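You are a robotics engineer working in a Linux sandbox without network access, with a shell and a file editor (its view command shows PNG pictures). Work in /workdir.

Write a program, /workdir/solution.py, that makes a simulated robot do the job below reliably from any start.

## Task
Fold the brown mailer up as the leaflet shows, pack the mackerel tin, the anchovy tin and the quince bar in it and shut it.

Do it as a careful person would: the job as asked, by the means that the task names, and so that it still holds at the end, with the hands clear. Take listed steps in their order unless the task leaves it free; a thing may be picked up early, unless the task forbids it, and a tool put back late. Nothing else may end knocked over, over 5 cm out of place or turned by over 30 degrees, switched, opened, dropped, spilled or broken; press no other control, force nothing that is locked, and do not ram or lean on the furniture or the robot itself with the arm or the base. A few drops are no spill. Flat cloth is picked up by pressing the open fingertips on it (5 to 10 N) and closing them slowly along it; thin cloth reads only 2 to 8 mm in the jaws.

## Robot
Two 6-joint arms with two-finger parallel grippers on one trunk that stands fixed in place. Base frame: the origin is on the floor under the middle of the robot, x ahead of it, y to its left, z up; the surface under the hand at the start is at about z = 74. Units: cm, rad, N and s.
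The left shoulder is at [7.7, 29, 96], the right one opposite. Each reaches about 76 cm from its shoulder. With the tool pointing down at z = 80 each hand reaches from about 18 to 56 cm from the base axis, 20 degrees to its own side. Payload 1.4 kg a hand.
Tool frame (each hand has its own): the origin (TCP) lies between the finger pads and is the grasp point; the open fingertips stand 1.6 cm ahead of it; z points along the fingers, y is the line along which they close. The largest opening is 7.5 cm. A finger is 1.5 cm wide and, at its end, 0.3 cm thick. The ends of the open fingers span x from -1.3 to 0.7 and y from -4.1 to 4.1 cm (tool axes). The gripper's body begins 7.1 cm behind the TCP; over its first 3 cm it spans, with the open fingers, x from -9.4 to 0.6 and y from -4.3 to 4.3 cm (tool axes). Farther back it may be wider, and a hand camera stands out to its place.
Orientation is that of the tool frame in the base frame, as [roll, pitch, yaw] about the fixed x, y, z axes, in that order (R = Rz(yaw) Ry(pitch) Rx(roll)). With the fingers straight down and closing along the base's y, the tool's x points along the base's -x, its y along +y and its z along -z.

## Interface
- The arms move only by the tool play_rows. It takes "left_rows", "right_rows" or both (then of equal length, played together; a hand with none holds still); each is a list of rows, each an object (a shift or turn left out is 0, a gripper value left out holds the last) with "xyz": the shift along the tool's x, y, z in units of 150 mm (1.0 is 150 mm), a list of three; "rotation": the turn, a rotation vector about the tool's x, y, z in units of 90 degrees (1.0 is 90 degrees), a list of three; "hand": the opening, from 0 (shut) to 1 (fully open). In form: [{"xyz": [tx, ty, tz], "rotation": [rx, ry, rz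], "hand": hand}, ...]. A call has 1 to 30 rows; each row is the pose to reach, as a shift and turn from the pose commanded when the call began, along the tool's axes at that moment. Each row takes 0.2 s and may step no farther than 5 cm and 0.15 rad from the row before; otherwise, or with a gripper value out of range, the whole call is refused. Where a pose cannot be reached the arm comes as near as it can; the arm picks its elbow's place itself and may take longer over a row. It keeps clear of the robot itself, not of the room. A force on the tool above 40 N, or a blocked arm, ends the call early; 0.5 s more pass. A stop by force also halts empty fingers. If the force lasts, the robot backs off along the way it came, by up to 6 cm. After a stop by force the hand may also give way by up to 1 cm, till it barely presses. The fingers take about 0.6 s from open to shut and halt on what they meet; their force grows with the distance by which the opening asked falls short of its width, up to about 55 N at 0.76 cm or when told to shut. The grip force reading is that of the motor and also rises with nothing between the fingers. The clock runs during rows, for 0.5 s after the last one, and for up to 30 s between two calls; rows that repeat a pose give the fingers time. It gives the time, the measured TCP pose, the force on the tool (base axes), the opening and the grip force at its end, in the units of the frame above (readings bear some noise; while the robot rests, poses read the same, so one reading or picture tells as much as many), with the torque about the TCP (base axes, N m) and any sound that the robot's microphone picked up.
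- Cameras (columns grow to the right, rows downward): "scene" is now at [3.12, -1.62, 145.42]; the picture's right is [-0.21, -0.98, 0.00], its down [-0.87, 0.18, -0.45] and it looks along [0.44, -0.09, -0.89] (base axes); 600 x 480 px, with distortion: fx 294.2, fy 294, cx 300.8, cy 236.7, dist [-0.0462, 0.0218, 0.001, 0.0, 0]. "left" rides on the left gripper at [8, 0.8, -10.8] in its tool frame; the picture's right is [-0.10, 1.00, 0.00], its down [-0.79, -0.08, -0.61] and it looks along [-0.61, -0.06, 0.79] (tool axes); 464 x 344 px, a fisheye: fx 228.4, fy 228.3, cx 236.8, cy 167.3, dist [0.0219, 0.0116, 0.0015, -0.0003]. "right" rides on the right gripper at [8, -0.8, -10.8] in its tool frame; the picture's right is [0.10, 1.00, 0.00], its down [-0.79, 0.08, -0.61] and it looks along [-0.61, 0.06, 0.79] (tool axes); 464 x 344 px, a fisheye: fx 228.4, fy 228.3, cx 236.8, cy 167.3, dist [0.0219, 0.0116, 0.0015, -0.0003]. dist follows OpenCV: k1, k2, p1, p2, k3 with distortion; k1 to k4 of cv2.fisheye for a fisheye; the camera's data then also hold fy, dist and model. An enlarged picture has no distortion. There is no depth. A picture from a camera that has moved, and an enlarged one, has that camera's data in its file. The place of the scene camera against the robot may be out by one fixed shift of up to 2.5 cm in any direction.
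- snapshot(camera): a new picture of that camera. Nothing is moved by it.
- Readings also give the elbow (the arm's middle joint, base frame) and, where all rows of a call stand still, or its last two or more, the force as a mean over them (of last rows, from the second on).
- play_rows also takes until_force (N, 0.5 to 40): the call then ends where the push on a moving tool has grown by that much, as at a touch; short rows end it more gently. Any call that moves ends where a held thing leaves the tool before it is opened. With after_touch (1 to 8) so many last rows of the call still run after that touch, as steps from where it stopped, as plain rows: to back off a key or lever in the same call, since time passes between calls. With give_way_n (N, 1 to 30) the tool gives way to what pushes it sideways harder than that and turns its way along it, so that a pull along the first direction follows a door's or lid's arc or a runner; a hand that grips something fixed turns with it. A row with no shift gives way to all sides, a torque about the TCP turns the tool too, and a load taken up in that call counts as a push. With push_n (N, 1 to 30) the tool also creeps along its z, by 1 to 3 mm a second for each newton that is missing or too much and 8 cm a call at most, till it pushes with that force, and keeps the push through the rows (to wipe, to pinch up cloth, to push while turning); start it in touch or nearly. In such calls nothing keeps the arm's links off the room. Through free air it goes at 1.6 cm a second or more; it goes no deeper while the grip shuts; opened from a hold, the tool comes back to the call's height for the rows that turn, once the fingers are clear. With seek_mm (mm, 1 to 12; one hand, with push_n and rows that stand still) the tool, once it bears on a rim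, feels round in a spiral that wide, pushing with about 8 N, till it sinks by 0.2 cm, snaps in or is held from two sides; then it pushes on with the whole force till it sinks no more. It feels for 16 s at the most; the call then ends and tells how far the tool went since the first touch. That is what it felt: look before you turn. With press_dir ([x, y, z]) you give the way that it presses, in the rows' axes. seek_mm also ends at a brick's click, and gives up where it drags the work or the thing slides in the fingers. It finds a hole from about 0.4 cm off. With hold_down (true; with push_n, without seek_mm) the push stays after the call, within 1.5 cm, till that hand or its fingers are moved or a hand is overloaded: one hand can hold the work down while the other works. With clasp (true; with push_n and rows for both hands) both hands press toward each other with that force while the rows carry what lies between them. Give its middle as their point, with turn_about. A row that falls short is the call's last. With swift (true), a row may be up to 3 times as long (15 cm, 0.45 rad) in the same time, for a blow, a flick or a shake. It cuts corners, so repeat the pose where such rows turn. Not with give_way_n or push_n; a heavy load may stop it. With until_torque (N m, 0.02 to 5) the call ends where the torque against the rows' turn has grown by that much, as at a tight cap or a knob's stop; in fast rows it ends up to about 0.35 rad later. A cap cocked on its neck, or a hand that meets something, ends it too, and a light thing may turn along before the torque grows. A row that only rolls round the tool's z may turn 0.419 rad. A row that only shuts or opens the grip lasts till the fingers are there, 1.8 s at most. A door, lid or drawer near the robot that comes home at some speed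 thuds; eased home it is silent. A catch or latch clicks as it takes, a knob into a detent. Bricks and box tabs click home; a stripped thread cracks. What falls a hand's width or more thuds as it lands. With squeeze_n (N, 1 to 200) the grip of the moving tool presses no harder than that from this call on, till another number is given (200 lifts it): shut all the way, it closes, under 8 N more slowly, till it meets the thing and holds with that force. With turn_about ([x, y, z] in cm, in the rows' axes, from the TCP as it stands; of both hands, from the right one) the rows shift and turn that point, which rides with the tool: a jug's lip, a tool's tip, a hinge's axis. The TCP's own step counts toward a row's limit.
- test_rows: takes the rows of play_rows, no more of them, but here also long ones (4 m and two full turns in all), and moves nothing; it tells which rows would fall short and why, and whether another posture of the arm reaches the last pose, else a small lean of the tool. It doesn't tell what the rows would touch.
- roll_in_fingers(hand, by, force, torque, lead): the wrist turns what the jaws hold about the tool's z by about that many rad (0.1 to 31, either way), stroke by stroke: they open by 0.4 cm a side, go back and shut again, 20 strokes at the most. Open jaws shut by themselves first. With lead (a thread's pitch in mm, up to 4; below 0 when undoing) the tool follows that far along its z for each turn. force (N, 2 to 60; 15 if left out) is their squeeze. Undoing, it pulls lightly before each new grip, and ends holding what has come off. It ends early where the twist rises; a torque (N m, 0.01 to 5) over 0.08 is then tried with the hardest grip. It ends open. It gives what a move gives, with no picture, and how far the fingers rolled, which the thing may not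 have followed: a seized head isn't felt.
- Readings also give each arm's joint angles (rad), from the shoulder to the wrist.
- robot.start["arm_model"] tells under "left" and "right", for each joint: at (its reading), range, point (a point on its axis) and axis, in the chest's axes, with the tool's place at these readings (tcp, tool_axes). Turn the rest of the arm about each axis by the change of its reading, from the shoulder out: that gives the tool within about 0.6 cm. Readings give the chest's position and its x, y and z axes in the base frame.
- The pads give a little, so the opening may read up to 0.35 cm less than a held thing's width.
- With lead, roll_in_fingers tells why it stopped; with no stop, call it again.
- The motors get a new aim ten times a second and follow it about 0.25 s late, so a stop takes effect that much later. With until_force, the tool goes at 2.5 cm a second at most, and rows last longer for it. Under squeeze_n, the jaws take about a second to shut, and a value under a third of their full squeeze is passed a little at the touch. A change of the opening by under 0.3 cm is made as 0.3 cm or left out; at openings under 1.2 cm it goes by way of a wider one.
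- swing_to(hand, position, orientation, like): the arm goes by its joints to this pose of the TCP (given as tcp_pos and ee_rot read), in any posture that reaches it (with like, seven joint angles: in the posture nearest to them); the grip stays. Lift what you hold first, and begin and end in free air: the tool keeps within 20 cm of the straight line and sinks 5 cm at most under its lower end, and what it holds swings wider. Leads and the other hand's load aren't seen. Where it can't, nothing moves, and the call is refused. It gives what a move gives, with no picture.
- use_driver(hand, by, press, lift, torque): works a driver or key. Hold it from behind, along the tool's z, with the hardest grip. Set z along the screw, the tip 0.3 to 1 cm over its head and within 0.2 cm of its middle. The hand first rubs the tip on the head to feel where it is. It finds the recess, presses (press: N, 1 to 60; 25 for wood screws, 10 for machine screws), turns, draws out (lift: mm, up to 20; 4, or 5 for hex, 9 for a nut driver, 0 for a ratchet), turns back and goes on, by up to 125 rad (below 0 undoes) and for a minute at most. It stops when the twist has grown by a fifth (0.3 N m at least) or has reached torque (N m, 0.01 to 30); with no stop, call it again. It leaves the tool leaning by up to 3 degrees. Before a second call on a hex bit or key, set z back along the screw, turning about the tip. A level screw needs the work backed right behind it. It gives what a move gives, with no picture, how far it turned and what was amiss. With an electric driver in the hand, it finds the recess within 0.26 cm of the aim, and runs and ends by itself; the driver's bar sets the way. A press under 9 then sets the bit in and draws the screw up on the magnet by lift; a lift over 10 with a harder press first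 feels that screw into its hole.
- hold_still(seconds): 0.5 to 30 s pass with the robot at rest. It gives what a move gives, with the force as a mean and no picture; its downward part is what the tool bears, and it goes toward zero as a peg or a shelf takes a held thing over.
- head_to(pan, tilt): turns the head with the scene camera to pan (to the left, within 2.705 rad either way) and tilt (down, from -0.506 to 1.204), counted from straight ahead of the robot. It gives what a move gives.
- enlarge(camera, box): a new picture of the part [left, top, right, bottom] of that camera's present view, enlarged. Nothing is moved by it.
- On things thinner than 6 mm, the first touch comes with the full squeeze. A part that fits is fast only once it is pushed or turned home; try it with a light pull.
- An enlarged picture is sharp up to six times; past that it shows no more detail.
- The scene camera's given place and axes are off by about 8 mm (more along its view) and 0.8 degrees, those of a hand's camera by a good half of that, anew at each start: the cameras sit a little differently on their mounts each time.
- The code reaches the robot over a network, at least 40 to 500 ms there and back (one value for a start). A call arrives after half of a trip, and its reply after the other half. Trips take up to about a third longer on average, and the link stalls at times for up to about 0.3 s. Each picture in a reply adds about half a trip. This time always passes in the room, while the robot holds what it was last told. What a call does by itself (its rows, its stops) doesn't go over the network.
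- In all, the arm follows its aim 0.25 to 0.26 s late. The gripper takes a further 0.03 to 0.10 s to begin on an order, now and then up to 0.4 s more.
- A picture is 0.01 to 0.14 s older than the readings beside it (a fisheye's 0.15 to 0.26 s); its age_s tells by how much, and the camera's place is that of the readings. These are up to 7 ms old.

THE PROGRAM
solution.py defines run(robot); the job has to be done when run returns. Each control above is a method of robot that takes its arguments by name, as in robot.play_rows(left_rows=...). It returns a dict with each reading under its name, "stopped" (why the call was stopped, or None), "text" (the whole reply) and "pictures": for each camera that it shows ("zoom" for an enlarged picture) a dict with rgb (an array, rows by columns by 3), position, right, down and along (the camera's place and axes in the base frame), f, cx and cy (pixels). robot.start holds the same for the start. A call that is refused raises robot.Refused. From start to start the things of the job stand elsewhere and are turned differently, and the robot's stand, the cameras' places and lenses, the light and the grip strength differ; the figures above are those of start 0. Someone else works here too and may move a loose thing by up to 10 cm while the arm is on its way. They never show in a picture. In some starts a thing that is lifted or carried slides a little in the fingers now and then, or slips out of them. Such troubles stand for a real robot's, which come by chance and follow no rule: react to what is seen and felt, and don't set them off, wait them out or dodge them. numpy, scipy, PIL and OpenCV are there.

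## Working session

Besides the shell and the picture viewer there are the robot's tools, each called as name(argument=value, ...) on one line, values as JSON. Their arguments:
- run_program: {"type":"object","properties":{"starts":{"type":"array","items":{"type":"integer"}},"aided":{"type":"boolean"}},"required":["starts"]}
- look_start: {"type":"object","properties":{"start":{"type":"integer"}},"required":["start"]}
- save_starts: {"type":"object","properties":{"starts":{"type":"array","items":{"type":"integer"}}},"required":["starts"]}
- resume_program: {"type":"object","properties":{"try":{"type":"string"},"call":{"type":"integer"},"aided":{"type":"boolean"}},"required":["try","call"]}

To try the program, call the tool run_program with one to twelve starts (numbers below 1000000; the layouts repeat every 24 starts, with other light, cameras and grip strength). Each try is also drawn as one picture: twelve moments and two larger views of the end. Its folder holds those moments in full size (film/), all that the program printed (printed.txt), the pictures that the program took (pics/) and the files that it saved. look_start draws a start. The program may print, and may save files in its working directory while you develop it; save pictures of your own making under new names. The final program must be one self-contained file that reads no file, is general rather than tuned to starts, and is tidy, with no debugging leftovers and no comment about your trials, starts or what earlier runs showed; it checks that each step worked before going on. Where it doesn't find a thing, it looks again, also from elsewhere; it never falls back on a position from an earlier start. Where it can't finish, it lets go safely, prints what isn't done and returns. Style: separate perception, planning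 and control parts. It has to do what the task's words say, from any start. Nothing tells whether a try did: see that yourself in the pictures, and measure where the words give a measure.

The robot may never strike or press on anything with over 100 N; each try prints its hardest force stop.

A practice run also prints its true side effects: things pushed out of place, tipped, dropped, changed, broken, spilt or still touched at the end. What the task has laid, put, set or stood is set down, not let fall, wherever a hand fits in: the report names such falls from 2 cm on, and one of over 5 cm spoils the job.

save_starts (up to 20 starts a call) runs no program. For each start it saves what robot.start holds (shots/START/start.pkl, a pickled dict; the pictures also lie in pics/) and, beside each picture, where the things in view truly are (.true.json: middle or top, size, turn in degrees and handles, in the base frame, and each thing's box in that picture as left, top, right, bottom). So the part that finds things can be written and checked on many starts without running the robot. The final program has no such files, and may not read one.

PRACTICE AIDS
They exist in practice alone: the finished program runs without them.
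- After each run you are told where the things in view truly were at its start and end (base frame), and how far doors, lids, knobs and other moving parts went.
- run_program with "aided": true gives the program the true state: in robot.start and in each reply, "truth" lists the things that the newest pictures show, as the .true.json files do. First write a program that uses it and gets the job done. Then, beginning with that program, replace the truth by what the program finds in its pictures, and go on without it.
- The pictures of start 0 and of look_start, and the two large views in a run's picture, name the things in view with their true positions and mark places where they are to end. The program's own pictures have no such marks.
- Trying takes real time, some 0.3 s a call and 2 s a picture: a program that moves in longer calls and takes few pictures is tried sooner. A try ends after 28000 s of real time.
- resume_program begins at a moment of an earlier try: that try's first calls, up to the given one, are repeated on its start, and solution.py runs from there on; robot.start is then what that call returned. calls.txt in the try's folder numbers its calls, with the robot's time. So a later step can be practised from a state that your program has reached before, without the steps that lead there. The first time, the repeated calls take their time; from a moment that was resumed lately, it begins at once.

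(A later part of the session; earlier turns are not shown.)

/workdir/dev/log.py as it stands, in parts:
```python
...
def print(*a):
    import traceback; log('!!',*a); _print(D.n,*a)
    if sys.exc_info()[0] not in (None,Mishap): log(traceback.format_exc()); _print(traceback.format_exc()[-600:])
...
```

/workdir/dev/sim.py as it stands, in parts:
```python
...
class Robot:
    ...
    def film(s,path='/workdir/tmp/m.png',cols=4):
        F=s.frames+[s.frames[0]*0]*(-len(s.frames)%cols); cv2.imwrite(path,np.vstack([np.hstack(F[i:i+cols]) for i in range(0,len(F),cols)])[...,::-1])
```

```bash
cd /workdir && ls && ls runs | tail -22 && cmp solution.py tmp/final_v1.py && echo same && wc -l src/*.py solution.py && ls runs/091_start72 runs/091_start72/film
```

```text
__pycache__
dev
log.txt
pics
py
runs
shots
solution.py
src
start0
tmp
089_start45
089_start46
089_start52
089_start53
090_start32
090_start35
090_start38
090_start39
090_start41
090_start44
090_start46
090_start53
091_start72
091_start73
091_start74
091_start79
091_start81
091_start82
091_start85
091_start88
091_start90
091_start95
same
   285 src/0_base.py
   315 src/1_percep.py
   131 src/2_fit.py
   815 src/3_plan.py
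   309 src/4_arms.py
   373 src/5_job.py
  2228 solution.py
  4456 total
runs/091_start72:
calls.txt
film
film.png
pics
printed.txt
solution.py

runs/091_start72/film:
00_0s.png
01_53s.png
02_105s.png
03_136s.png
04_176s.png
05_210s.png
06_300s.png
07_416s.png
08_551s.png
09_613s.png
10_682s.png
11_778s.png
```

```bash
cd /workdir && python3 -c "
from PIL import Image
im=Image.open('runs/091_start72/film.png'); print(im.size)
im=Image.open('runs/091_start72/film/11_778s.png'); print(im.size)
"; for s in 72 73 74 79 81 82 85 88 90 95; do echo "== $s"; cat runs/091_start$s/printed.txt | cut -c1-220; done
```

```text
(1280, 1000)
(640, 400)
== 72
The mailer is folded, packed and shut.
== 73
Trying to lay the blank ready: stopped in row 8 (left hand): the force on the tool passed its limit at 40 N (the readings are from after the stop); the commanded pose is now the measured one.
Trying to raise the front wall: the left fingers stand 0.0 cm apart, which does not fit the front wall.
Trying to pack the quince bar: the camera does not show the table.
Trying to pack the quince bar: the camera does not show the table.
Trying to pack the quince bar: the camera does not show the table.
Trying to pack the quince bar: the camera does not show the table.
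Trying to pack the quince bar: the camera does not show the table.
Trying to pack the quince bar: the camera does not show the table.
Trying to pack the quince bar: the camera does not show the table.
Trying to pack the quince bar: the camera does not show the table.
Trying to pack the quince bar: the camera does not show the table.
Trying to pack the quince bar: the camera does not show the table.
Trying to pack the quince bar: the camera does not show the table.
Trying to pack the quince bar: the camera does not show the table.
Stopped: could not pack the quince bar. Not done: packing the goods, shutting the lid.
== 74
The mailer is folded, packed and shut.
== 79
The mailer is folded, packed and shut.
== 81
Trying to lay the blank ready: stopped in row 12 (left hand): the force on the tool passed its limit at 40 N (the readings are from after the stop); the commanded pose is now the measured one.
Trying to lay the blank ready: the mackerel tin is no longer where it was seen.
The mailer is folded, packed and shut.
== 82
Trying to pack the anchovy tin: the left fingers stand 0.0 cm apart, which does not fit the anchovy tin.
Trying to pack the quince bar: the right fingers stand 0.0 cm apart, which does not fit the quince bar.
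The mailer is folded, packed and shut.
== 85
Trying to pack the quince bar: the right fingers stand 0.0 cm apart, which does not fit the quince bar.
The mailer is folded, packed and shut.
== 88
Trying to raise the front wall: the left fingers stand 0.0 cm apart, which does not fit the front wall.
The mailer is folded, packed and shut.
== 90
The mailer is folded, packed and shut.
== 95
Trying to raise the front wall: the left fingers stand 0.0 cm apart, which does not fit the front wall.
The mailer is folded, packed and shut.
```

View /workdir/runs/091_start72/film.png

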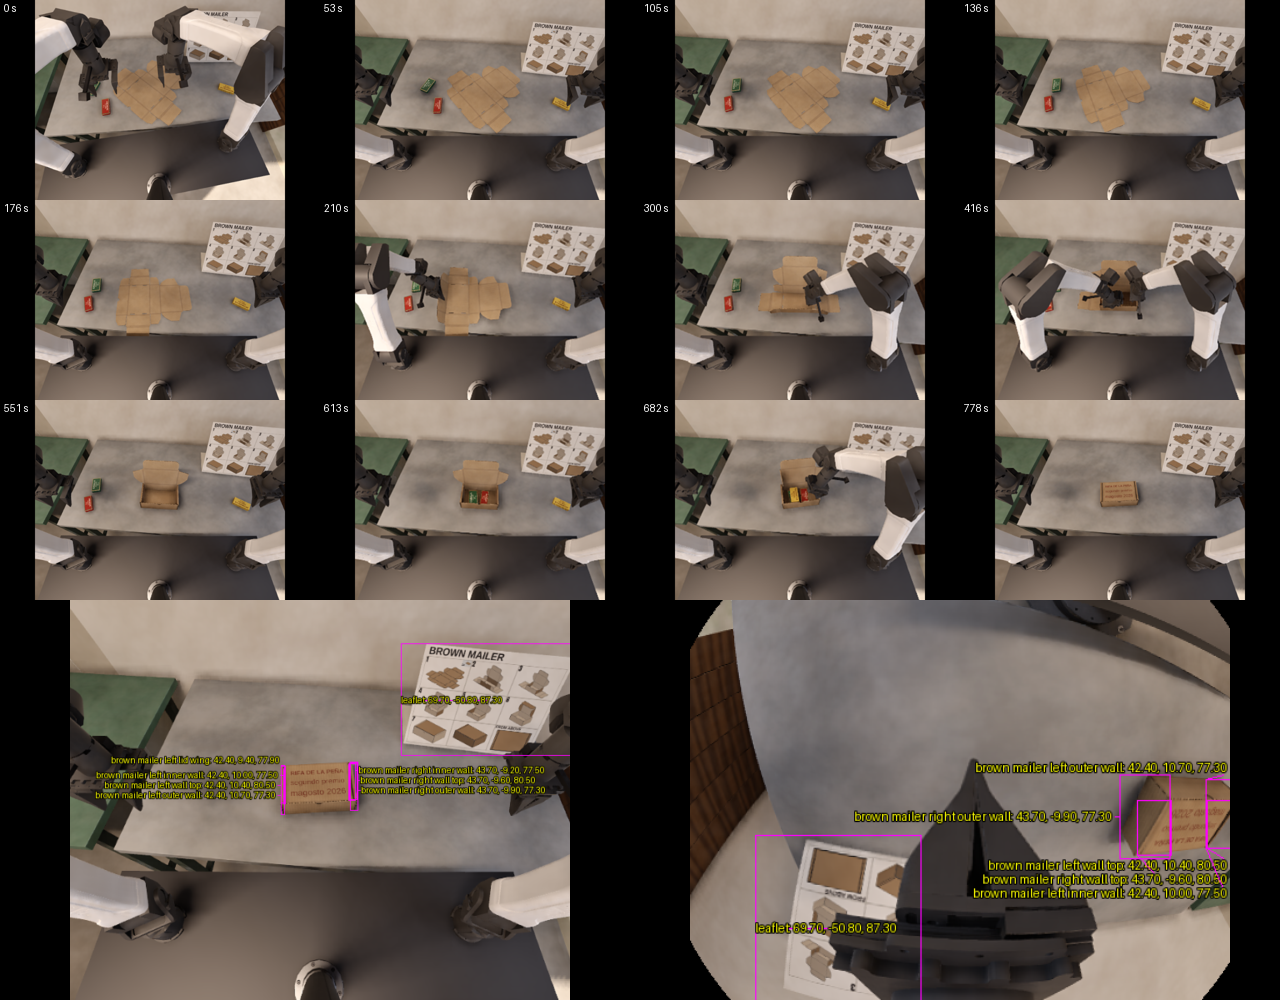

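```bash
cd /workdir && cat > tmp/ends.py <<'EOF'
import sys,glob
from PIL import Image, ImageDraw
ds=sorted(glob.glob('runs/'+sys.argv[1]),key=lambda d:int(d.split('start')[1]))
W=Image.new('RGB',(1280,((len(ds)+3)//4)*260))
for i,d in enumerate(ds):
    im=Image.open(d+'/film.png').crop((240,725,400,855)).resize((320,260),Image.LANCZOS)
    ImageDraw.Draw(im).text((4,4),d.split('/')[-1],fill=(0,0,255))
    W.paste(im,((i%4)*320,(i//4)*260))
W.save('tmp/m.png')
EOF
python3 tmp/ends.py '091_*'
```

```text
(no output)
```

View /workdir/tmp/m.png

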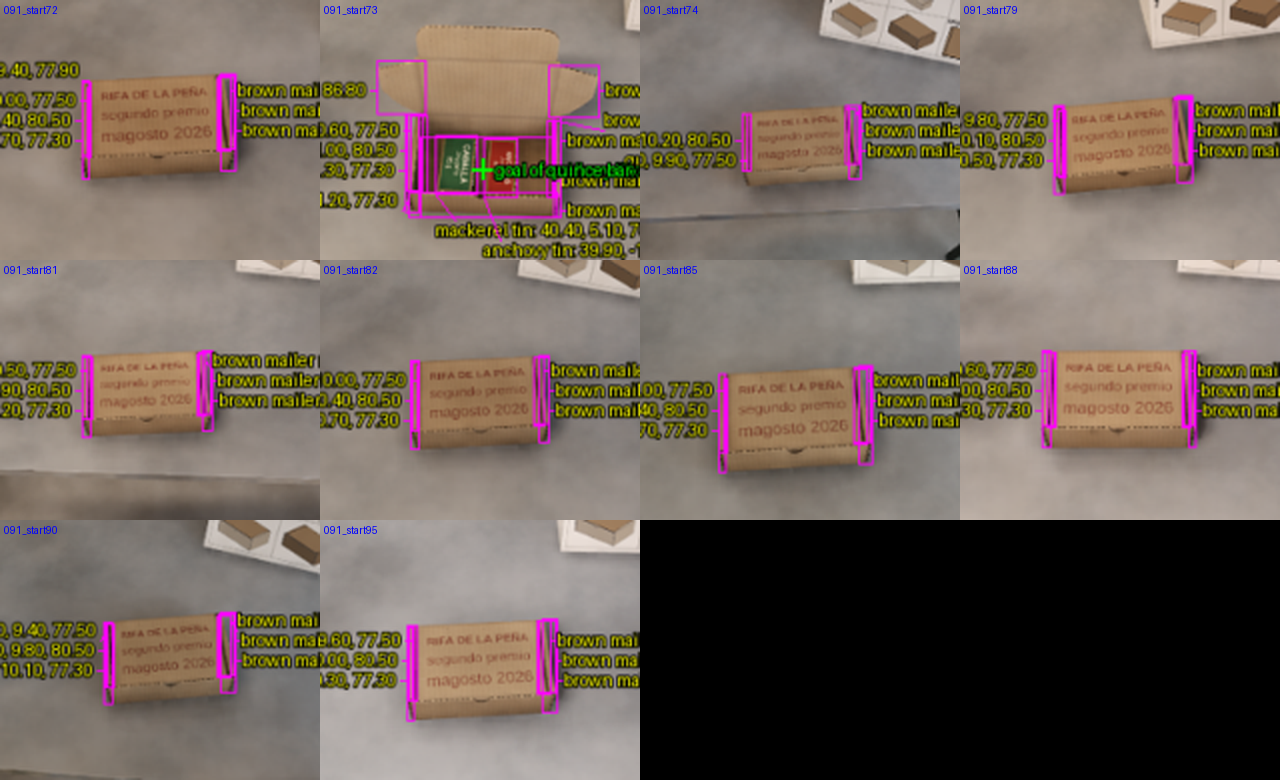

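```bash
cd /workdir && cat src/0_base.py src/1_percep.py
```

```text
"""Folds the brown mailer as its leaflet shows, packs two tins and a quince bar in it and shuts it.

The parts are: models (mailer, goods, arms), perception (pictures to poses), planning (poses to
moves) and control (playing the moves, checking each step, trying again).
Lengths are in cm, forces in N, angles in degrees and joint angles in rad.
"""
import copy
import itertools
import math
from contextlib import suppress
from dataclasses import dataclass, field, replace

import cv2
import numpy as np
from scipy.ndimage import gaussian_filter1d
from scipy.optimize import least_squares
from scipy.spatial import KDTree
from scipy.spatial.transform import Rotation


class Mishap(Exception):
    """Something did not go as planned."""


# ======================================================================================
# Models
# ======================================================================================

UP = np.array([0.0, 0.0, 1.0])
TABLE = 74.0
CARD = 0.3
SIDE = {'left': 1, 'right': -1}
OTHER = {'left': 'right', 'right': 'left'}


def unit(vector):
    return np.asarray(vector, float) / np.linalg.norm(vector)


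def wrap(angle):
    return (angle + 180) % 360 - 180


def cos_sin(angle):
    return math.cos(math.radians(angle)), math.sin(math.radians(angle))


def level(heading):
    return np.array([*cos_sin(heading), 0.0])


def heading_of(vector):
    return math.degrees(math.atan2(vector[1], vector[0]))


def turned(x=0.0, y=0.0, z=0.0):
    """The rotation that a rotation vector stands for."""
    return cv2.Rodrigues(np.radians([float(x), float(y), float(z)]))[0]


def turn_vector(rotation):
    return np.degrees(Rotation.from_matrix(rotation).as_rotvec())


def ramp(value, low, high):
    return np.clip((value - low) / (high - low), 0, 1)


SQUARE = np.array([(1, 1), (-1, 1), (-1, -1), (1, -1)])


# ---- The table and the goods

@dataclass(frozen=True)
class TableTop:
    x: float
    y: float
    yaw: float
    HALF_SIZE = np.array([35.0, 65.0])

    def inset(self, xs, ys):
        """How far points lie inside the left and right edges."""
        c, s = cos_sin(self.yaw)
        return self.HALF_SIZE[1] - abs((ys - self.y) * c - (xs - self.x) * s)


@dataclass(frozen=True)
class Good:
    name: str
    colour: str
    length: float
    width: float
    height: float
    squeeze: float

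    @property
    def outline(self):
        return SQUARE * (self.length / 2 + 0.2, self.width / 2 + 0.2)


MACKEREL = Good('mackerel tin', 'green', 10.0, 5.4, 2.0, 18)
ANCHOVY = Good('anchovy tin', 'red', 10.0, 4.6, 1.8, 18)
QUINCE = Good('quince bar', 'yellow', 9.6, 4.4, 1.8, 4.5)
GOODS = (MACKEREL, ANCHOVY, QUINCE)


# ---- The mailer. Its own frame lies in the middle of its base, x to the right, y toward the lid.

@dataclass(frozen=True)
class Panel:
    parent: str
    hinge: tuple
    axis: tuple
    outline: list


def cut_pattern():
    """The panels as they lie on the flat blank, parents first, outlines anticlockwise."""
    def mirrored(half):
        return half + [(-x, y) for x, y in half[::-1]]

    panels = {
        'base': Panel('', (0, 0, 0), (1, 0, 0), mirrored([(10.33, -6.4), (10.33, 6.4)])),
        'front': Panel('base', (0, -6.4, 0), (-1, 0, 0), mirrored([(10, -12.66), (10, -6.4)])),
        'back': Panel('base', (0, 6.4, 0), (1, 0, 0), mirrored([(10, 6.4), (10, 12.69)])),
        'lid': Panel('back', (0, 12.69, 0), (1, 0, 0), mirrored([(9.2, 12.69), (9.2, 25.13)])),
        'flap': Panel('lid', (0, 25.13, 0), (1, 0, 0), mirrored([(8.8, 25.13), (8.8, 29.2), (8.3, 30.5), (7, 31)])),
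    }
    ear = [(10, 6.75), (15.95, 6.75), (15.95, 11), (13.4, 12.3), (10, 12.5)]
    wing = [(9.2, 13), (11.2, 13.55), (12.75, 15), (14, 16.7), (14.65, 18.6), (14.65, 22.8), (9.2, 24.7)]
    for side, m in (('right', 1), ('left', -1)):
        for name, parent, outline in (
                ('front ear', 'front', [(x, -y) for x, y in ear[::-1]]),
                ('back ear', 'back', ear),
                ('wing', 'lid', wing),
                ('outer', 'base', [(10.33, -6.55), (16.63, -6.55), (16.63, 6.55), (10.33, 6.55)]),
                ('top', f'{side} outer', [(16.63, -6.15), (17.3, -6.15), (17.3, 6.15), (16.63, 6.15)]),
                ('inner', f'{side} top', [(17.3, -6.15), (23.5, -5.85), (23.5, 5.85), (17.3, 6.15)])):
            panels[f'{side} {name}'] = Panel(parent, (m * outline[0][0], 0, 0), (0, -m, 0),
                                             [(m * x, y) for x, y in outline[::m]])
    return panels


PANELS = cut_pattern()
CREASES = list(PANELS)[1:]
PIVOT = np.array([0.0, 5.3, 0.0])  # the middle of the smallest circle round the blank
BLANK_RADIUS = 26.5


class Mailer(dict):
    """The mailer's place (x, y, yaw, and the tilt that lifts its front) and the angle of each crease.
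    That of the back wall is counted from the table."""

    def __missing__(self, key):
        return 0.0

    def but(self, changes):
        return Mailer({**self, **changes})

    @property
    def pose(self):
        return np.array([self['x'], self['y'], self['yaw']])

    def placements(self):
        """For each panel, the rotation and shift that take it from the flat blank into the room."""
        placed = {'base': (turned(z=self['yaw']) @ turned(x=-self['tilt']),
                           np.array([self['x'], self['y'], TABLE + CARD / 2 + 6.4 * cos_sin(self['tilt'])[1]]))}
        for name in CREASES:
            panel = PANELS[name]
            rotation, shift = placed[panel.parent]
            angle = self[name] + self['tilt'] * (name == 'back')
            bent = rotation @ turned(*np.multiply(panel.axis, angle)) if angle else rotation
            placed[name] = bent, shift + (rotation - bent) @ panel.hinge
        return tuple(np.array(part) for part in zip(*placed.values()))


def distance_to_blank(point):
    """How far a point of the mailer's frame lies outside the flat blank."""
    spot = float(point[0]), float(point[1])
    return -max(cv2.pointPolygonTest(np.float32(panel.outline), spot, True) for panel in PANELS.values())


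# ---- The arms

JOINT_LOW = np.array([-2.583, -1.535, 0.34, -1.535, 0.035, -2.059])
JOINT_HIGH = np.array([3.019, 2.059, 3.054, 1.535, 3.106, 2.059])
JOINT_STIFFNESS = np.array([8000.0, 8000, 8000, 1000, 1000, 1000])  # N cm per rad
UPPER_ARM, FOREARM, FOREARM_BEND, WRIST, HAND, CRANK = 26.4, 25.22, 0.24, 7.39, 16.63, 4.42
FINGERTIP = np.array([0.0, 0.0, 1.6])
FULL_OPENING = 7.5
BODY_EDGE = (20.8, 87.0)  # x and z of the front edge of the plate that carries the arms


def shoulder(hand):
    return np.array([6.0, 30.0 * SIDE[hand], 96.0])


def leaning(tilt, toward, camera):
    """Fingers down, camera on the side `camera`, and then the hand tilted toward the heading `toward`."""
    upright = np.column_stack([level(camera), level(camera - 90), -UP])
    return turned(*tilt * level(toward + 90)) @ upright


def inverse_kinematics(hand, position, rotation):
    """Joint angles with the elbow up, or None where the arm is too short."""
    side, along = SIDE[hand], rotation[:, 2]
    wrist = position - HAND * along - CRANK * rotation[:, 0] - shoulder(hand)
    swing = heading_of(wrist)
    radial, across = level(swing), level(swing + 90)
    pitch = math.atan2(along @ radial, along[2]) % (2 * math.pi)
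    out = wrist @ radial - 2.0 - WRIST * math.sin(pitch)
    height = wrist[2] - WRIST * math.cos(pitch)
    cosine = (out ** 2 + height ** 2 - UPPER_ARM ** 2 - FOREARM ** 2) / (2 * UPPER_ARM * FOREARM)
    if abs(cosine) > 1:
        return None
    bend = math.acos(cosine)
    lift = math.atan2(out, height) - math.atan2(FOREARM * math.sin(bend), UPPER_ARM + FOREARM * cosine)
    unrolled = np.cross(across, radial * math.sin(pitch) + UP * math.cos(pitch))
    roll = math.atan2(rotation[:, 0] @ np.cross(along, unrolled), rotation[:, 0] @ unrolled)
    return np.array([-side * math.radians(swing), lift, bend + FOREARM_BEND, pitch - lift - bend - FOREARM_BEND,
                     math.pi / 2 + side * math.asin(np.clip(along @ across, -1, 1)), -side * roll])


def joint_chain(hand, joints):
    """The six joint axes, a point on each, and the tool's position and rotation."""
    side = SIDE[hand]
    swing = -side * math.degrees(joints[0])
    radial, across = level(swing), level(swing + 90)
    upper, fore, link = (radial * math.sin(pitch) + UP * math.cos(pitch)
                         for pitch in np.cumsum(joints[1:4]) - (0, FOREARM_BEND, 0))
    points = shoulder(hand) + np.cumsum([0 * UP, 2 * radial, UPPER_ARM * upper, FOREARM * fore, WRIST * link, 0 * UP], 0)
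    along = link * math.sin(joints[4]) - side * across * math.cos(joints[4])
    unrolled = np.cross(across, link)
    camera = unrolled * math.cos(joints[5]) - side * np.cross(along, unrolled) * math.sin(joints[5])
    axes = np.array([-side * UP, across, across, across, -side * unrolled, -side * along])
    return axes, points, points[-1] + HAND * along + CRANK * camera, np.column_stack([camera, np.cross(along, camera), along])


def forward_kinematics(hand, joints):
    return joint_chain(hand, joints)[2:]


def joint_margin(joints):
    return -1.0 if joints is None else min((joints - JOINT_LOW).min(), (JOINT_HIGH - joints).min())


def arm_spheres(hand, joints, opening=FULL_OPENING):
    """Centres and radii of spheres that cover a whole arm."""
    axes, (_, top, elbow, wrist, knuckle, _), position, rotation = joint_chain(hand, joints)
    link = unit(knuckle - wrist)
    out = np.cross(link, axes[1])
    rods = [((x, -3.2, -8.1), (x, 3.2, -8.1), 0.9) for x in (-0.6, -4.4, -8.2)]
    rods += [((-4.4, 0, -10), (-4.4, 0, -18), 2.5), ((8, 0, -10.8), (0, 0, -11.3), 1.2)]
    for sign in (1, -1):
        tip, root = (0, sign * (opening / 2 + 0.1), 1.3), sign * (opening / 2 + 1)
        rods += [(tip, (x, root, -5), 0.4) for x in (0, -3, -6)] + [((-0.5, root, -6), (-8.3, root, -6), 0.8)]
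    rods = [(position + rotation @ start, position + rotation @ end, radius) for start, end, radius in rods]
    rods += [(knuckle + 0.9 * out + 1.3 * link, knuckle + 6.9 * out + 1.3 * link, 3.3), (wrist, wrist, 4.9),
             (wrist + 2.9 * out, knuckle + 4.1 * out, 3.0), (top, elbow, 4.0),
             (wrist, elbow + 6 * np.cross(unit(wrist - elbow), axes[1]), 4.0)]
    return np.vstack([np.linspace(start, end, 8) for start, end, _ in rods]), np.repeat([rod[2] for rod in rods], 8)


def body_gap(centres, radii):
    """The least distance of a hand's spheres from the robot's plate."""
    return (np.hypot(np.maximum(centres[:, 0] - BODY_EDGE[0], 0), centres[:, 2] - BODY_EDGE[1]) - radii).min()


@dataclass
class ArmErrors:
    """How an arm truly differs from its readings."""
    hand: str
    offsets: np.ndarray = field(default_factory=lambda: np.zeros(6))
    shift: np.ndarray = field(default_factory=lambda: np.zeros(3))
    camera: np.ndarray = field(default_factory=lambda: np.zeros(6))

    def true_pose(self, joints):
        position, rotation = forward_kinematics(self.hand, joints + self.offsets)
        return position + self.shift, rotation

    def joints_for(self, position, rotation):
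        joints = inverse_kinematics(self.hand, position - self.shift, rotation)
        return None if joints is None else joints - self.offsets


# ======================================================================================
# Perception
# ======================================================================================

def nudged(place, change):
    """A camera's place (position, axes as rows), shifted and turned along its own axes."""
    position, axes = place
    return position + change[:3] @ axes, turned(*change[3:]).T @ axes


class View:
    """A picture and the camera that took it. Its tones are brightness, warmth and greenness."""

    def __init__(self, picture):
        self.place = (np.array(picture['position'], float),
                      np.array([picture['right'], picture['down'], picture['along']], float))
        self.focal = np.array([picture['f'], picture.get('fy', picture['f'])], float)
        self.centre = np.array([picture['cx'], picture['cy']], float)
        self.fisheye = picture.get('model') == 'fisheye'
        self.distortion = np.array(picture.get('dist', np.zeros(5)), float)
        smooth = cv2.GaussianBlur(np.asarray(picture['rgb'], np.float32), (0, 0), 0.7)
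        red, green, blue = np.log(smooth + 8).transpose(2, 0, 1)
        self.tones = np.dstack([(red + green + blue) / 3, red - blue, green - (red + blue) / 2])
        self.size = np.array(red.shape[::-1])
        self.open = np.zeros(red.shape, np.uint8)
        self.open[4:-4, 4:-4] = 1
        if self.fisheye:
            rows, columns = np.indices(red.shape)
            self.open[np.hypot(columns - self.size[0] / 2, rows - self.size[1] / 2) > 0.51 * self.size[0]] = 0

    def pixels(self, points, place=None):
        position, axes = place or self.place
        seen, k = (np.asarray(points, float) - position) @ axes.T, self.distortion
        if self.fisheye:
            radius = np.hypot(seen[..., :1], seen[..., 1:2]) + 1e-9
            angle = np.arctan2(radius, seen[..., 2:])
            flat = seen[..., :2] / radius * angle * np.polyval([*k[3::-1], 1], angle ** 2)
        else:
            flat = seen[..., :2] / np.maximum(seen[..., 2:], 1.0)
            flat = flat * np.polyval([k[1], k[0], 1], (flat ** 2).sum(-1, keepdims=True))
        return np.clip(flat * self.focal + self.centre, -9999, 9999)

    def sample(self, image, pixels):
        grid = pixels.reshape(len(pixels), -1, 2).astype(np.float32)
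        return cv2.remap(image, grid, None, cv2.INTER_LINEAR).reshape(pixels.shape[:-1] + image.shape[2:])

    def shows(self, pixels):
        return self.sample(self.open, pixels) > 0

    def cover(self, centres, radii):
        """Leave out the parts of the picture that these spheres hide."""
        depths = np.maximum((centres - self.place[0]) @ self.place[1][2], 1.0)
        for pixel, radius in zip(self.pixels(centres), (1.15 * radii + 0.8) * self.focal[0] / depths):
            cv2.circle(self.open, (int(pixel[0]), int(pixel[1])), int(radius), 0, -1)

    def from_above(self, xs, ys, z):
        """The tones on a level grid (rows follow y), and where the picture shows it."""
        pixels = self.pixels(np.dstack([*np.meshgrid(xs, ys), np.full((len(ys), len(xs)), z)]))
        return self.sample(self.tones, pixels), self.shows(pixels)

    def table_tone(self):
        """The tones of the bare table, which is the coolest large surface ahead of the robot."""
        tones, shown = self.from_above(np.arange(29, 66, 0.5), np.arange(-55, 55, 0.5), TABLE)
        tones = tones[shown]
        if len(tones) < 50:
            raise Mishap('the camera does not show the table')
        tones = tones[tones[:, 0] > np.percentile(tones[:, 0], 70) - 0.5]
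        return np.median(tones[tones[:, 1] <= np.percentile(tones[:, 1], 50)], axis=0)


def best_placement(evidence, xs, ys, outlines, band, yaws):
    """Where outlines best enclose the evidence: (contrast to a band round them, x, y, yaw)."""
    cell = xs[1] - xs[0]
    half = int((np.linalg.norm(np.vstack(outlines), axis=1).max() + band) / cell) + 2
    best = (-np.inf, 0, 0, 0)
    for yaw in yaws:
        shape = np.zeros((2 * half + 1, 2 * half + 1), np.uint8)
        for outline in outlines:
            corners = np.asarray(outline) @ turned(z=yaw)[:2, :2].T / cell + half
            cv2.fillConvexPoly(shape, np.int32(np.round(16 * corners)), 1, shift=4)
        inside = (shape > 0) & (cv2.distanceTransform(shape, cv2.DIST_L2, 5) <= 2 * band / cell)
        around = (shape == 0) & (cv2.distanceTransform(1 - shape, cv2.DIST_L2, 5) <= band / cell)
        scores = cv2.filter2D(np.float32(evidence), -1, inside / inside.sum() - around / around.sum(),
                              borderType=cv2.BORDER_CONSTANT)
        row, column = np.unravel_index(scores.argmax(), scores.shape)
        best = max(best, (float(scores[row, column]), xs[column], ys[row], yaw))
    return best


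def locate_table(view):
    """Finds the table by its edges, which have its bare top on their inner side."""
    xs, ys = np.arange(10, 120, 0.5), np.arange(-100, 100, 0.5)
    (inner, shown), (outer, outer_shown) = (view.from_above(xs + k * np.sign(xs - 55), ys + k * np.sign(ys), TABLE)
                                            for k in (-0.8, 0.8))
    bright, warm, green = (inner - view.table_tone()).transpose(2, 0, 1)
    bare = ramp(bright, -0.6, -0.3) * ramp(abs(warm), 0.3, 0.05) * ramp(abs(green), 0.08, 0.03) * (xs > BODY_EDGE[0] + 2)
    steps = ramp(np.linalg.norm((inner - outer) * (1, 2, 3), axis=2), 0.04, 0.2) * shown * outer_shown
    small, large = SQUARE * (TableTop.HALF_SIZE - 0.3), SQUARE * (TableTop.HALF_SIZE + 0.3)
    strips = [[small[k], large[k], large[k - 1], small[k - 1]] for k in range(4)]
    return TableTop(*best_placement(bare * steps, xs, ys, strips, 3.0, range(-15, 16))[1:])


# ---- The goods

def colour_evidence(tones, colour):
    """From 0 to 1: how clearly tones, taken against the table's, are of a colour."""
    warm, green = tones[..., 1], tones[..., 2]
    if colour == 'green':
        return ramp(green - 0.35 * warm, 0.04, 0.12) * ramp(green, 0.04, 0.1)
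    if colour == 'red':
        return ramp(0.05 * warm - green, 0.03, 0.12) * ramp(warm, 0.2, 0.45)
    return ramp(green - 0.12 * warm, 0.04, 0.1) * ramp(warm, 0.3, 0.6)


def locate_good(view, good, table, near=None, floor=0.0):
    """A good's x, y and yaw, on the whole table or near a point; None if the view does not show it."""
    if near is None:
        xs, ys, yaws = np.arange(18, 92, 0.5), np.arange(-85, 85, 0.5), range(0, 180, 10)
    else:
        xs, ys, yaws = near[0] + np.arange(-17, 17, 0.15), near[1] + np.arange(-17, 17, 0.15), range(0, 180, 2)
    tones, shown = view.from_above(xs, ys, TABLE + floor + good.height / 2)
    evidence = np.where(shown, colour_evidence(tones - view.table_tone(), good.colour), 0.25)
    contrast, *pose = best_placement(evidence * (table.inset(xs, ys[:, None]) > 0), xs, ys, [good.outline], 1.5, yaws)
    return np.array(pose, float) if contrast > 0.4 else None


def locate_glaring_good(view, good, near):
    """For a good right at a point, if its top mirrors the light so that it shows bright and without colour."""
    steps = np.arange(-10, 10, 0.15)
    tones, shown = view.from_above(near[0] + steps, near[1] + steps, TABLE + good.height)
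    evidence = ramp(tones[..., 0] - np.median(tones[..., 0]), 0.05, 0.25) * shown * (np.hypot(*np.meshgrid(steps, steps)) < 8)
    contrast, x, y, yaw = best_placement(evidence, steps, steps, [good.outline], 1.0, range(0, 180, 3))
    return np.array([near[0] + x, near[1] + y, yaw]) if contrast > 0.5 and math.hypot(x, y) < 2.5 else None


# ---- The flat blank

def edge_samples(spacing=0.7):
    """Along the cut edges: points, directions, their panels, and whether they lie on the blank's rim."""
    samples = []
    for index, panel in enumerate(PANELS.values()):
        corners = np.column_stack([panel.outline, np.zeros(len(panel.outline))])
        for start, end in zip(corners, np.roll(corners, -1, axis=0)):
            count, along = max(1, round(np.linalg.norm(end - start) / spacing)), unit(end - start)
            outward = np.cross(along, UP)
            for point in start + np.outer((np.arange(count) + 0.5) / count, end - start):
                if distance_to_blank(point + 0.1 * outward) > 0.02:
                    samples.append((point, along, index, distance_to_blank(point + 0.8 * outward) > 0.25))
    return tuple(np.array(part) for part in zip(*samples))


EDGE_POINTS, EDGE_DIRECTIONS, EDGE_PANELS, ON_RIM = edge_samples()
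EDGE_OUTWARD = np.cross(EDGE_DIRECTIONS, UP)


def cut_edges(mailer):
    """The sampled cut edges in the room: points, directions along them and outward."""
    rotations, shifts = (part[EDGE_PANELS] for part in mailer.placements())
    points, along, outward = (np.einsum('nij,nj->ni', rotations, vectors)
                              for vectors in (EDGE_POINTS, EDGE_DIRECTIONS, EDGE_OUTWARD))
    return points + shifts, along, outward


def rim_of(mailer):
    return tuple(part[ON_RIM] for part in cut_edges(mailer))


def edge_normals(view, edges, place=None):
    """Where edges lie in a picture, their outward normals there and their pixels per cm."""
    points, along, outward = edges
    pixels = view.pixels(points, place)
    tangents = (view.pixels(points + 0.05 * along, place) - pixels) / 0.05
    scale = np.linalg.norm(tangents, axis=1) + 1e-6
    normals = tangents[:, ::-1] * (1, -1) / scale[:, None]
    away = ((view.pixels(points + 0.05 * outward, place) - pixels) * normals).sum(1)
    return pixels, normals * np.where(away < 0, -1, 1)[:, None], scale


def strongest_step(strength, steps, reach):
    """For each profile across an edge: the offset and the height of its peak, near ones preferred."""
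    peak = (strength * np.exp(-0.5 * (steps / reach) ** 2) * (abs(steps) <= reach))[:, 1:-1].argmax(1) + 1
    before, top, after = (strength[np.arange(len(peak)), peak + k] for k in (-1, 0, 1))
    fraction = np.clip(0.5 * (before - after) / np.minimum(before - 2 * top + after, -1e-6), -1, 1)
    return steps[peak] + fraction * (steps[1] - steps[0]), top


def match_rim(view, rim, place, reach):
    """Finds the step from warm card to cool table within `reach` pixels of each point of the rim."""
    pixels, normals, _ = edge_normals(view, rim, place)
    steps = np.arange(-reach - 4, reach + 4.1, 0.5)
    across = pixels[:, None] + steps[:, None] * normals[:, None]
    sideways = (normals[:, ::-1] * (1, -1))[:, None]
    tones = np.mean([view.sample(view.tones, across + k * sideways) for k in (-1.5, 0, 1.5)], axis=0)
    shown = view.shows(across).all(1)
    brightness = np.percentile(tones[shown, :, 0], 65) if shown.any() else 0
    lit = gaussian_filter1d(np.float32(tones[..., 0] < brightness - 0.65), 3, axis=1) < 0.1
    offsets, heights = strongest_step(-5 * gaussian_filter1d(tones[..., 1], 2, axis=1, order=1) * lit, steps, reach)
    return shown & (heights > 0.07), pixels + offsets[:, None] * normals, normals


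def camera_over_blank(view, mailer, place):
    """The camera's true place, if the flat blank lies as given, and the share of its rim that fits."""
    rim = rim_of(mailer)
    for reach in (16, 10, 6, 4, 3):
        found, targets, normals = match_rim(view, rim, place, reach)

        def misses(change):
            off = view.pixels(rim[0][found], nudged(place, change)) - targets[found]
            return np.concatenate([(off * normals[found]).sum(1), change / (2, 2, 2, 5, 5, 5) * reach / 5])

        fit = least_squares(misses, np.zeros(6), loss='cauchy', f_scale=reach / 5)
        place = nudged(place, fit.x)
    return place, (abs(fit.fun[:-6]) < 1.2).sum() / len(found)


def swivel_onto_blank(view, mailer):
    """The camera's place, turned so that the blank's outline lies roughly on the card in its picture."""
    points, _, outward = rim_of(mailer)
    pairs = np.array([points - 1.2 * outward, points + 1.2 * outward])

    def contrast(place):
        pixels = view.pixels(pairs, place)
        inner, outer = view.sample(view.tones, pixels)
        alike = abs(inner[:, 0] - outer[:, 0]) < 0.6
        return (np.clip(inner[:, 1] - outer[:, 1], -0.3, 0.3) * alike * view.shows(pixels).all(0)).sum()

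    swivels = itertools.product(range(-14, 15, 2), range(-14, 15, 2), range(-8, 9, 4))
    return max((nudged(view.place, np.array([0, 0, 0, *swivel])) for swivel in swivels), key=contrast)


def locate_blank(view):
    """The flat blank, searched for on the whole table; None if the view does not show it."""
    xs, ys = np.arange(10, 95, 0.5), np.arange(-65, 65, 0.5)
    tones, shown = view.from_above(xs, ys, TABLE + CARD)
    evidence = np.where(shown, ramp((tones - view.table_tone())[..., 1], 0.08, 0.28), 0.3)
    contrast, x, y, yaw = best_placement(evidence, xs, ys, [p.outline for p in PANELS.values()], 2.0, range(-180, 180, 3))
    return Mailer(x=x, y=y, yaw=yaw) if contrast > 0.5 else None


# ---- Calibration: the flat blank serves as the target for all three cameras

@dataclass
class Sighting:
    """A hand camera's place as read (in the tool's frame) and as the blank showed it."""
    view: View
    joints: np.ndarray
    mount: tuple
    seen: tuple


def mount_of(view, position, rotation):
    return rotation.T @ (view.place[0] - position), view.place[1] @ rotation


def hand_camera_place(errors, joints, mount):
    position, rotation = errors.true_pose(joints)
    return nudged((position + rotation @ mount[0], mount[1] @ rotation.T), errors.camera)


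FINGER_CORNERS = np.array([(0.55, -3.74, 1.6), (0.55, 3.74, 1.6)])


def fingertip_pixels(views, mount):
    """Where a hand's camera shows its open fingertips: the tops of what is dark in all its pictures."""
    brightness = np.percentile([view.tones[..., 0] for view in views], 75, axis=0)
    tips = []
    for column, row in views[0].pixels(FINGER_CORNERS, mount).astype(int) - 25:
        patch = np.exp(brightness[row:row + 60, column:column + 50])
        dark = patch < (np.median(patch[:15]) + patch.min()) / 2
        labels = cv2.connectedComponents(np.uint8(dark))[1]
        rows, columns = np.nonzero(labels == labels.flat[patch.argmin()])
        tips.append((column + columns[rows <= rows.min() + 1].mean(), row + rows.min() - 0.5))
    return np.array(tips)


def carried_along(place, old, new):
    """A camera's place when it is moved with the mailer from one pose to another."""
    rotation = turned(z=new[2] - old[2])
    return rotation @ (place[0] - (*old[:2], 0)) + (*new[:2], 0), place[1] @ rotation.T


def place_change(place, wanted):
    """The change with which `nudged` takes one place to another."""
    return np.concatenate([place[1] @ (wanted[0] - place[0]), turn_vector(place[1] @ wanted[1].T)])


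def fit_arm_errors(sightings, assumed):
    """Each arm's errors, and the blank's true pose, from sightings made with an assumed pose."""
    arm_spread = [0.7, 0.7, 0.7, 3.5, 2, 2] + [0.4] * 3 + [0.3, 0.3, 1.0, 0.4, 0.4, 0.4]
    spread = np.array([5, 5, 5] + 2 * arm_spread)
    tips = {hand: fingertip_pixels([one.view for one in seen], seen[0].mount) for hand, seen in sightings.items()}

    def unpack(values):
        errors = {}
        for hand, part in zip(SIDE, values[3:].reshape(2, -1)):
            # The readings are about right where the hand works, however far the joints are off.
            usual = inverse_kinematics(hand, np.array([36, 15 * SIDE[hand], 88]), leaning(0, 0, 180))
            offsets = np.radians(part[:6])
            drift = forward_kinematics(hand, usual + offsets)[0] - forward_kinematics(hand, usual)[0]
            errors[hand] = ArmErrors(hand, offsets, part[6:9] - drift, part[9:])
        return errors, assumed + values[:3]

    def misses(scaled):
        errors, pose = unpack(scaled * spread)
        changes = np.array([place_change(hand_camera_place(errors[hand], one.joints, one.mount),
                                         carried_along(one.seen, assumed, pose))
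                            for hand in SIDE for one in sightings[hand]]) / (0.15, 0.15, 0.15, 0.3, 0.3, 0.3)
        damping = (1 + (changes ** 2).mean(1, keepdims=True) / 6) ** 0.4
        tips_off = np.ravel([first.view.pixels(FINGER_CORNERS, nudged(first.mount, errors[hand].camera)) - tips[hand]
                             for hand, (first, *_) in sightings.items()])
        return np.concatenate([(changes / damping).ravel(), 3 * np.arcsinh(tips_off / 3), scaled])

    return unpack(least_squares(misses, np.zeros(len(spread)), max_nfev=20).x * spread)
```

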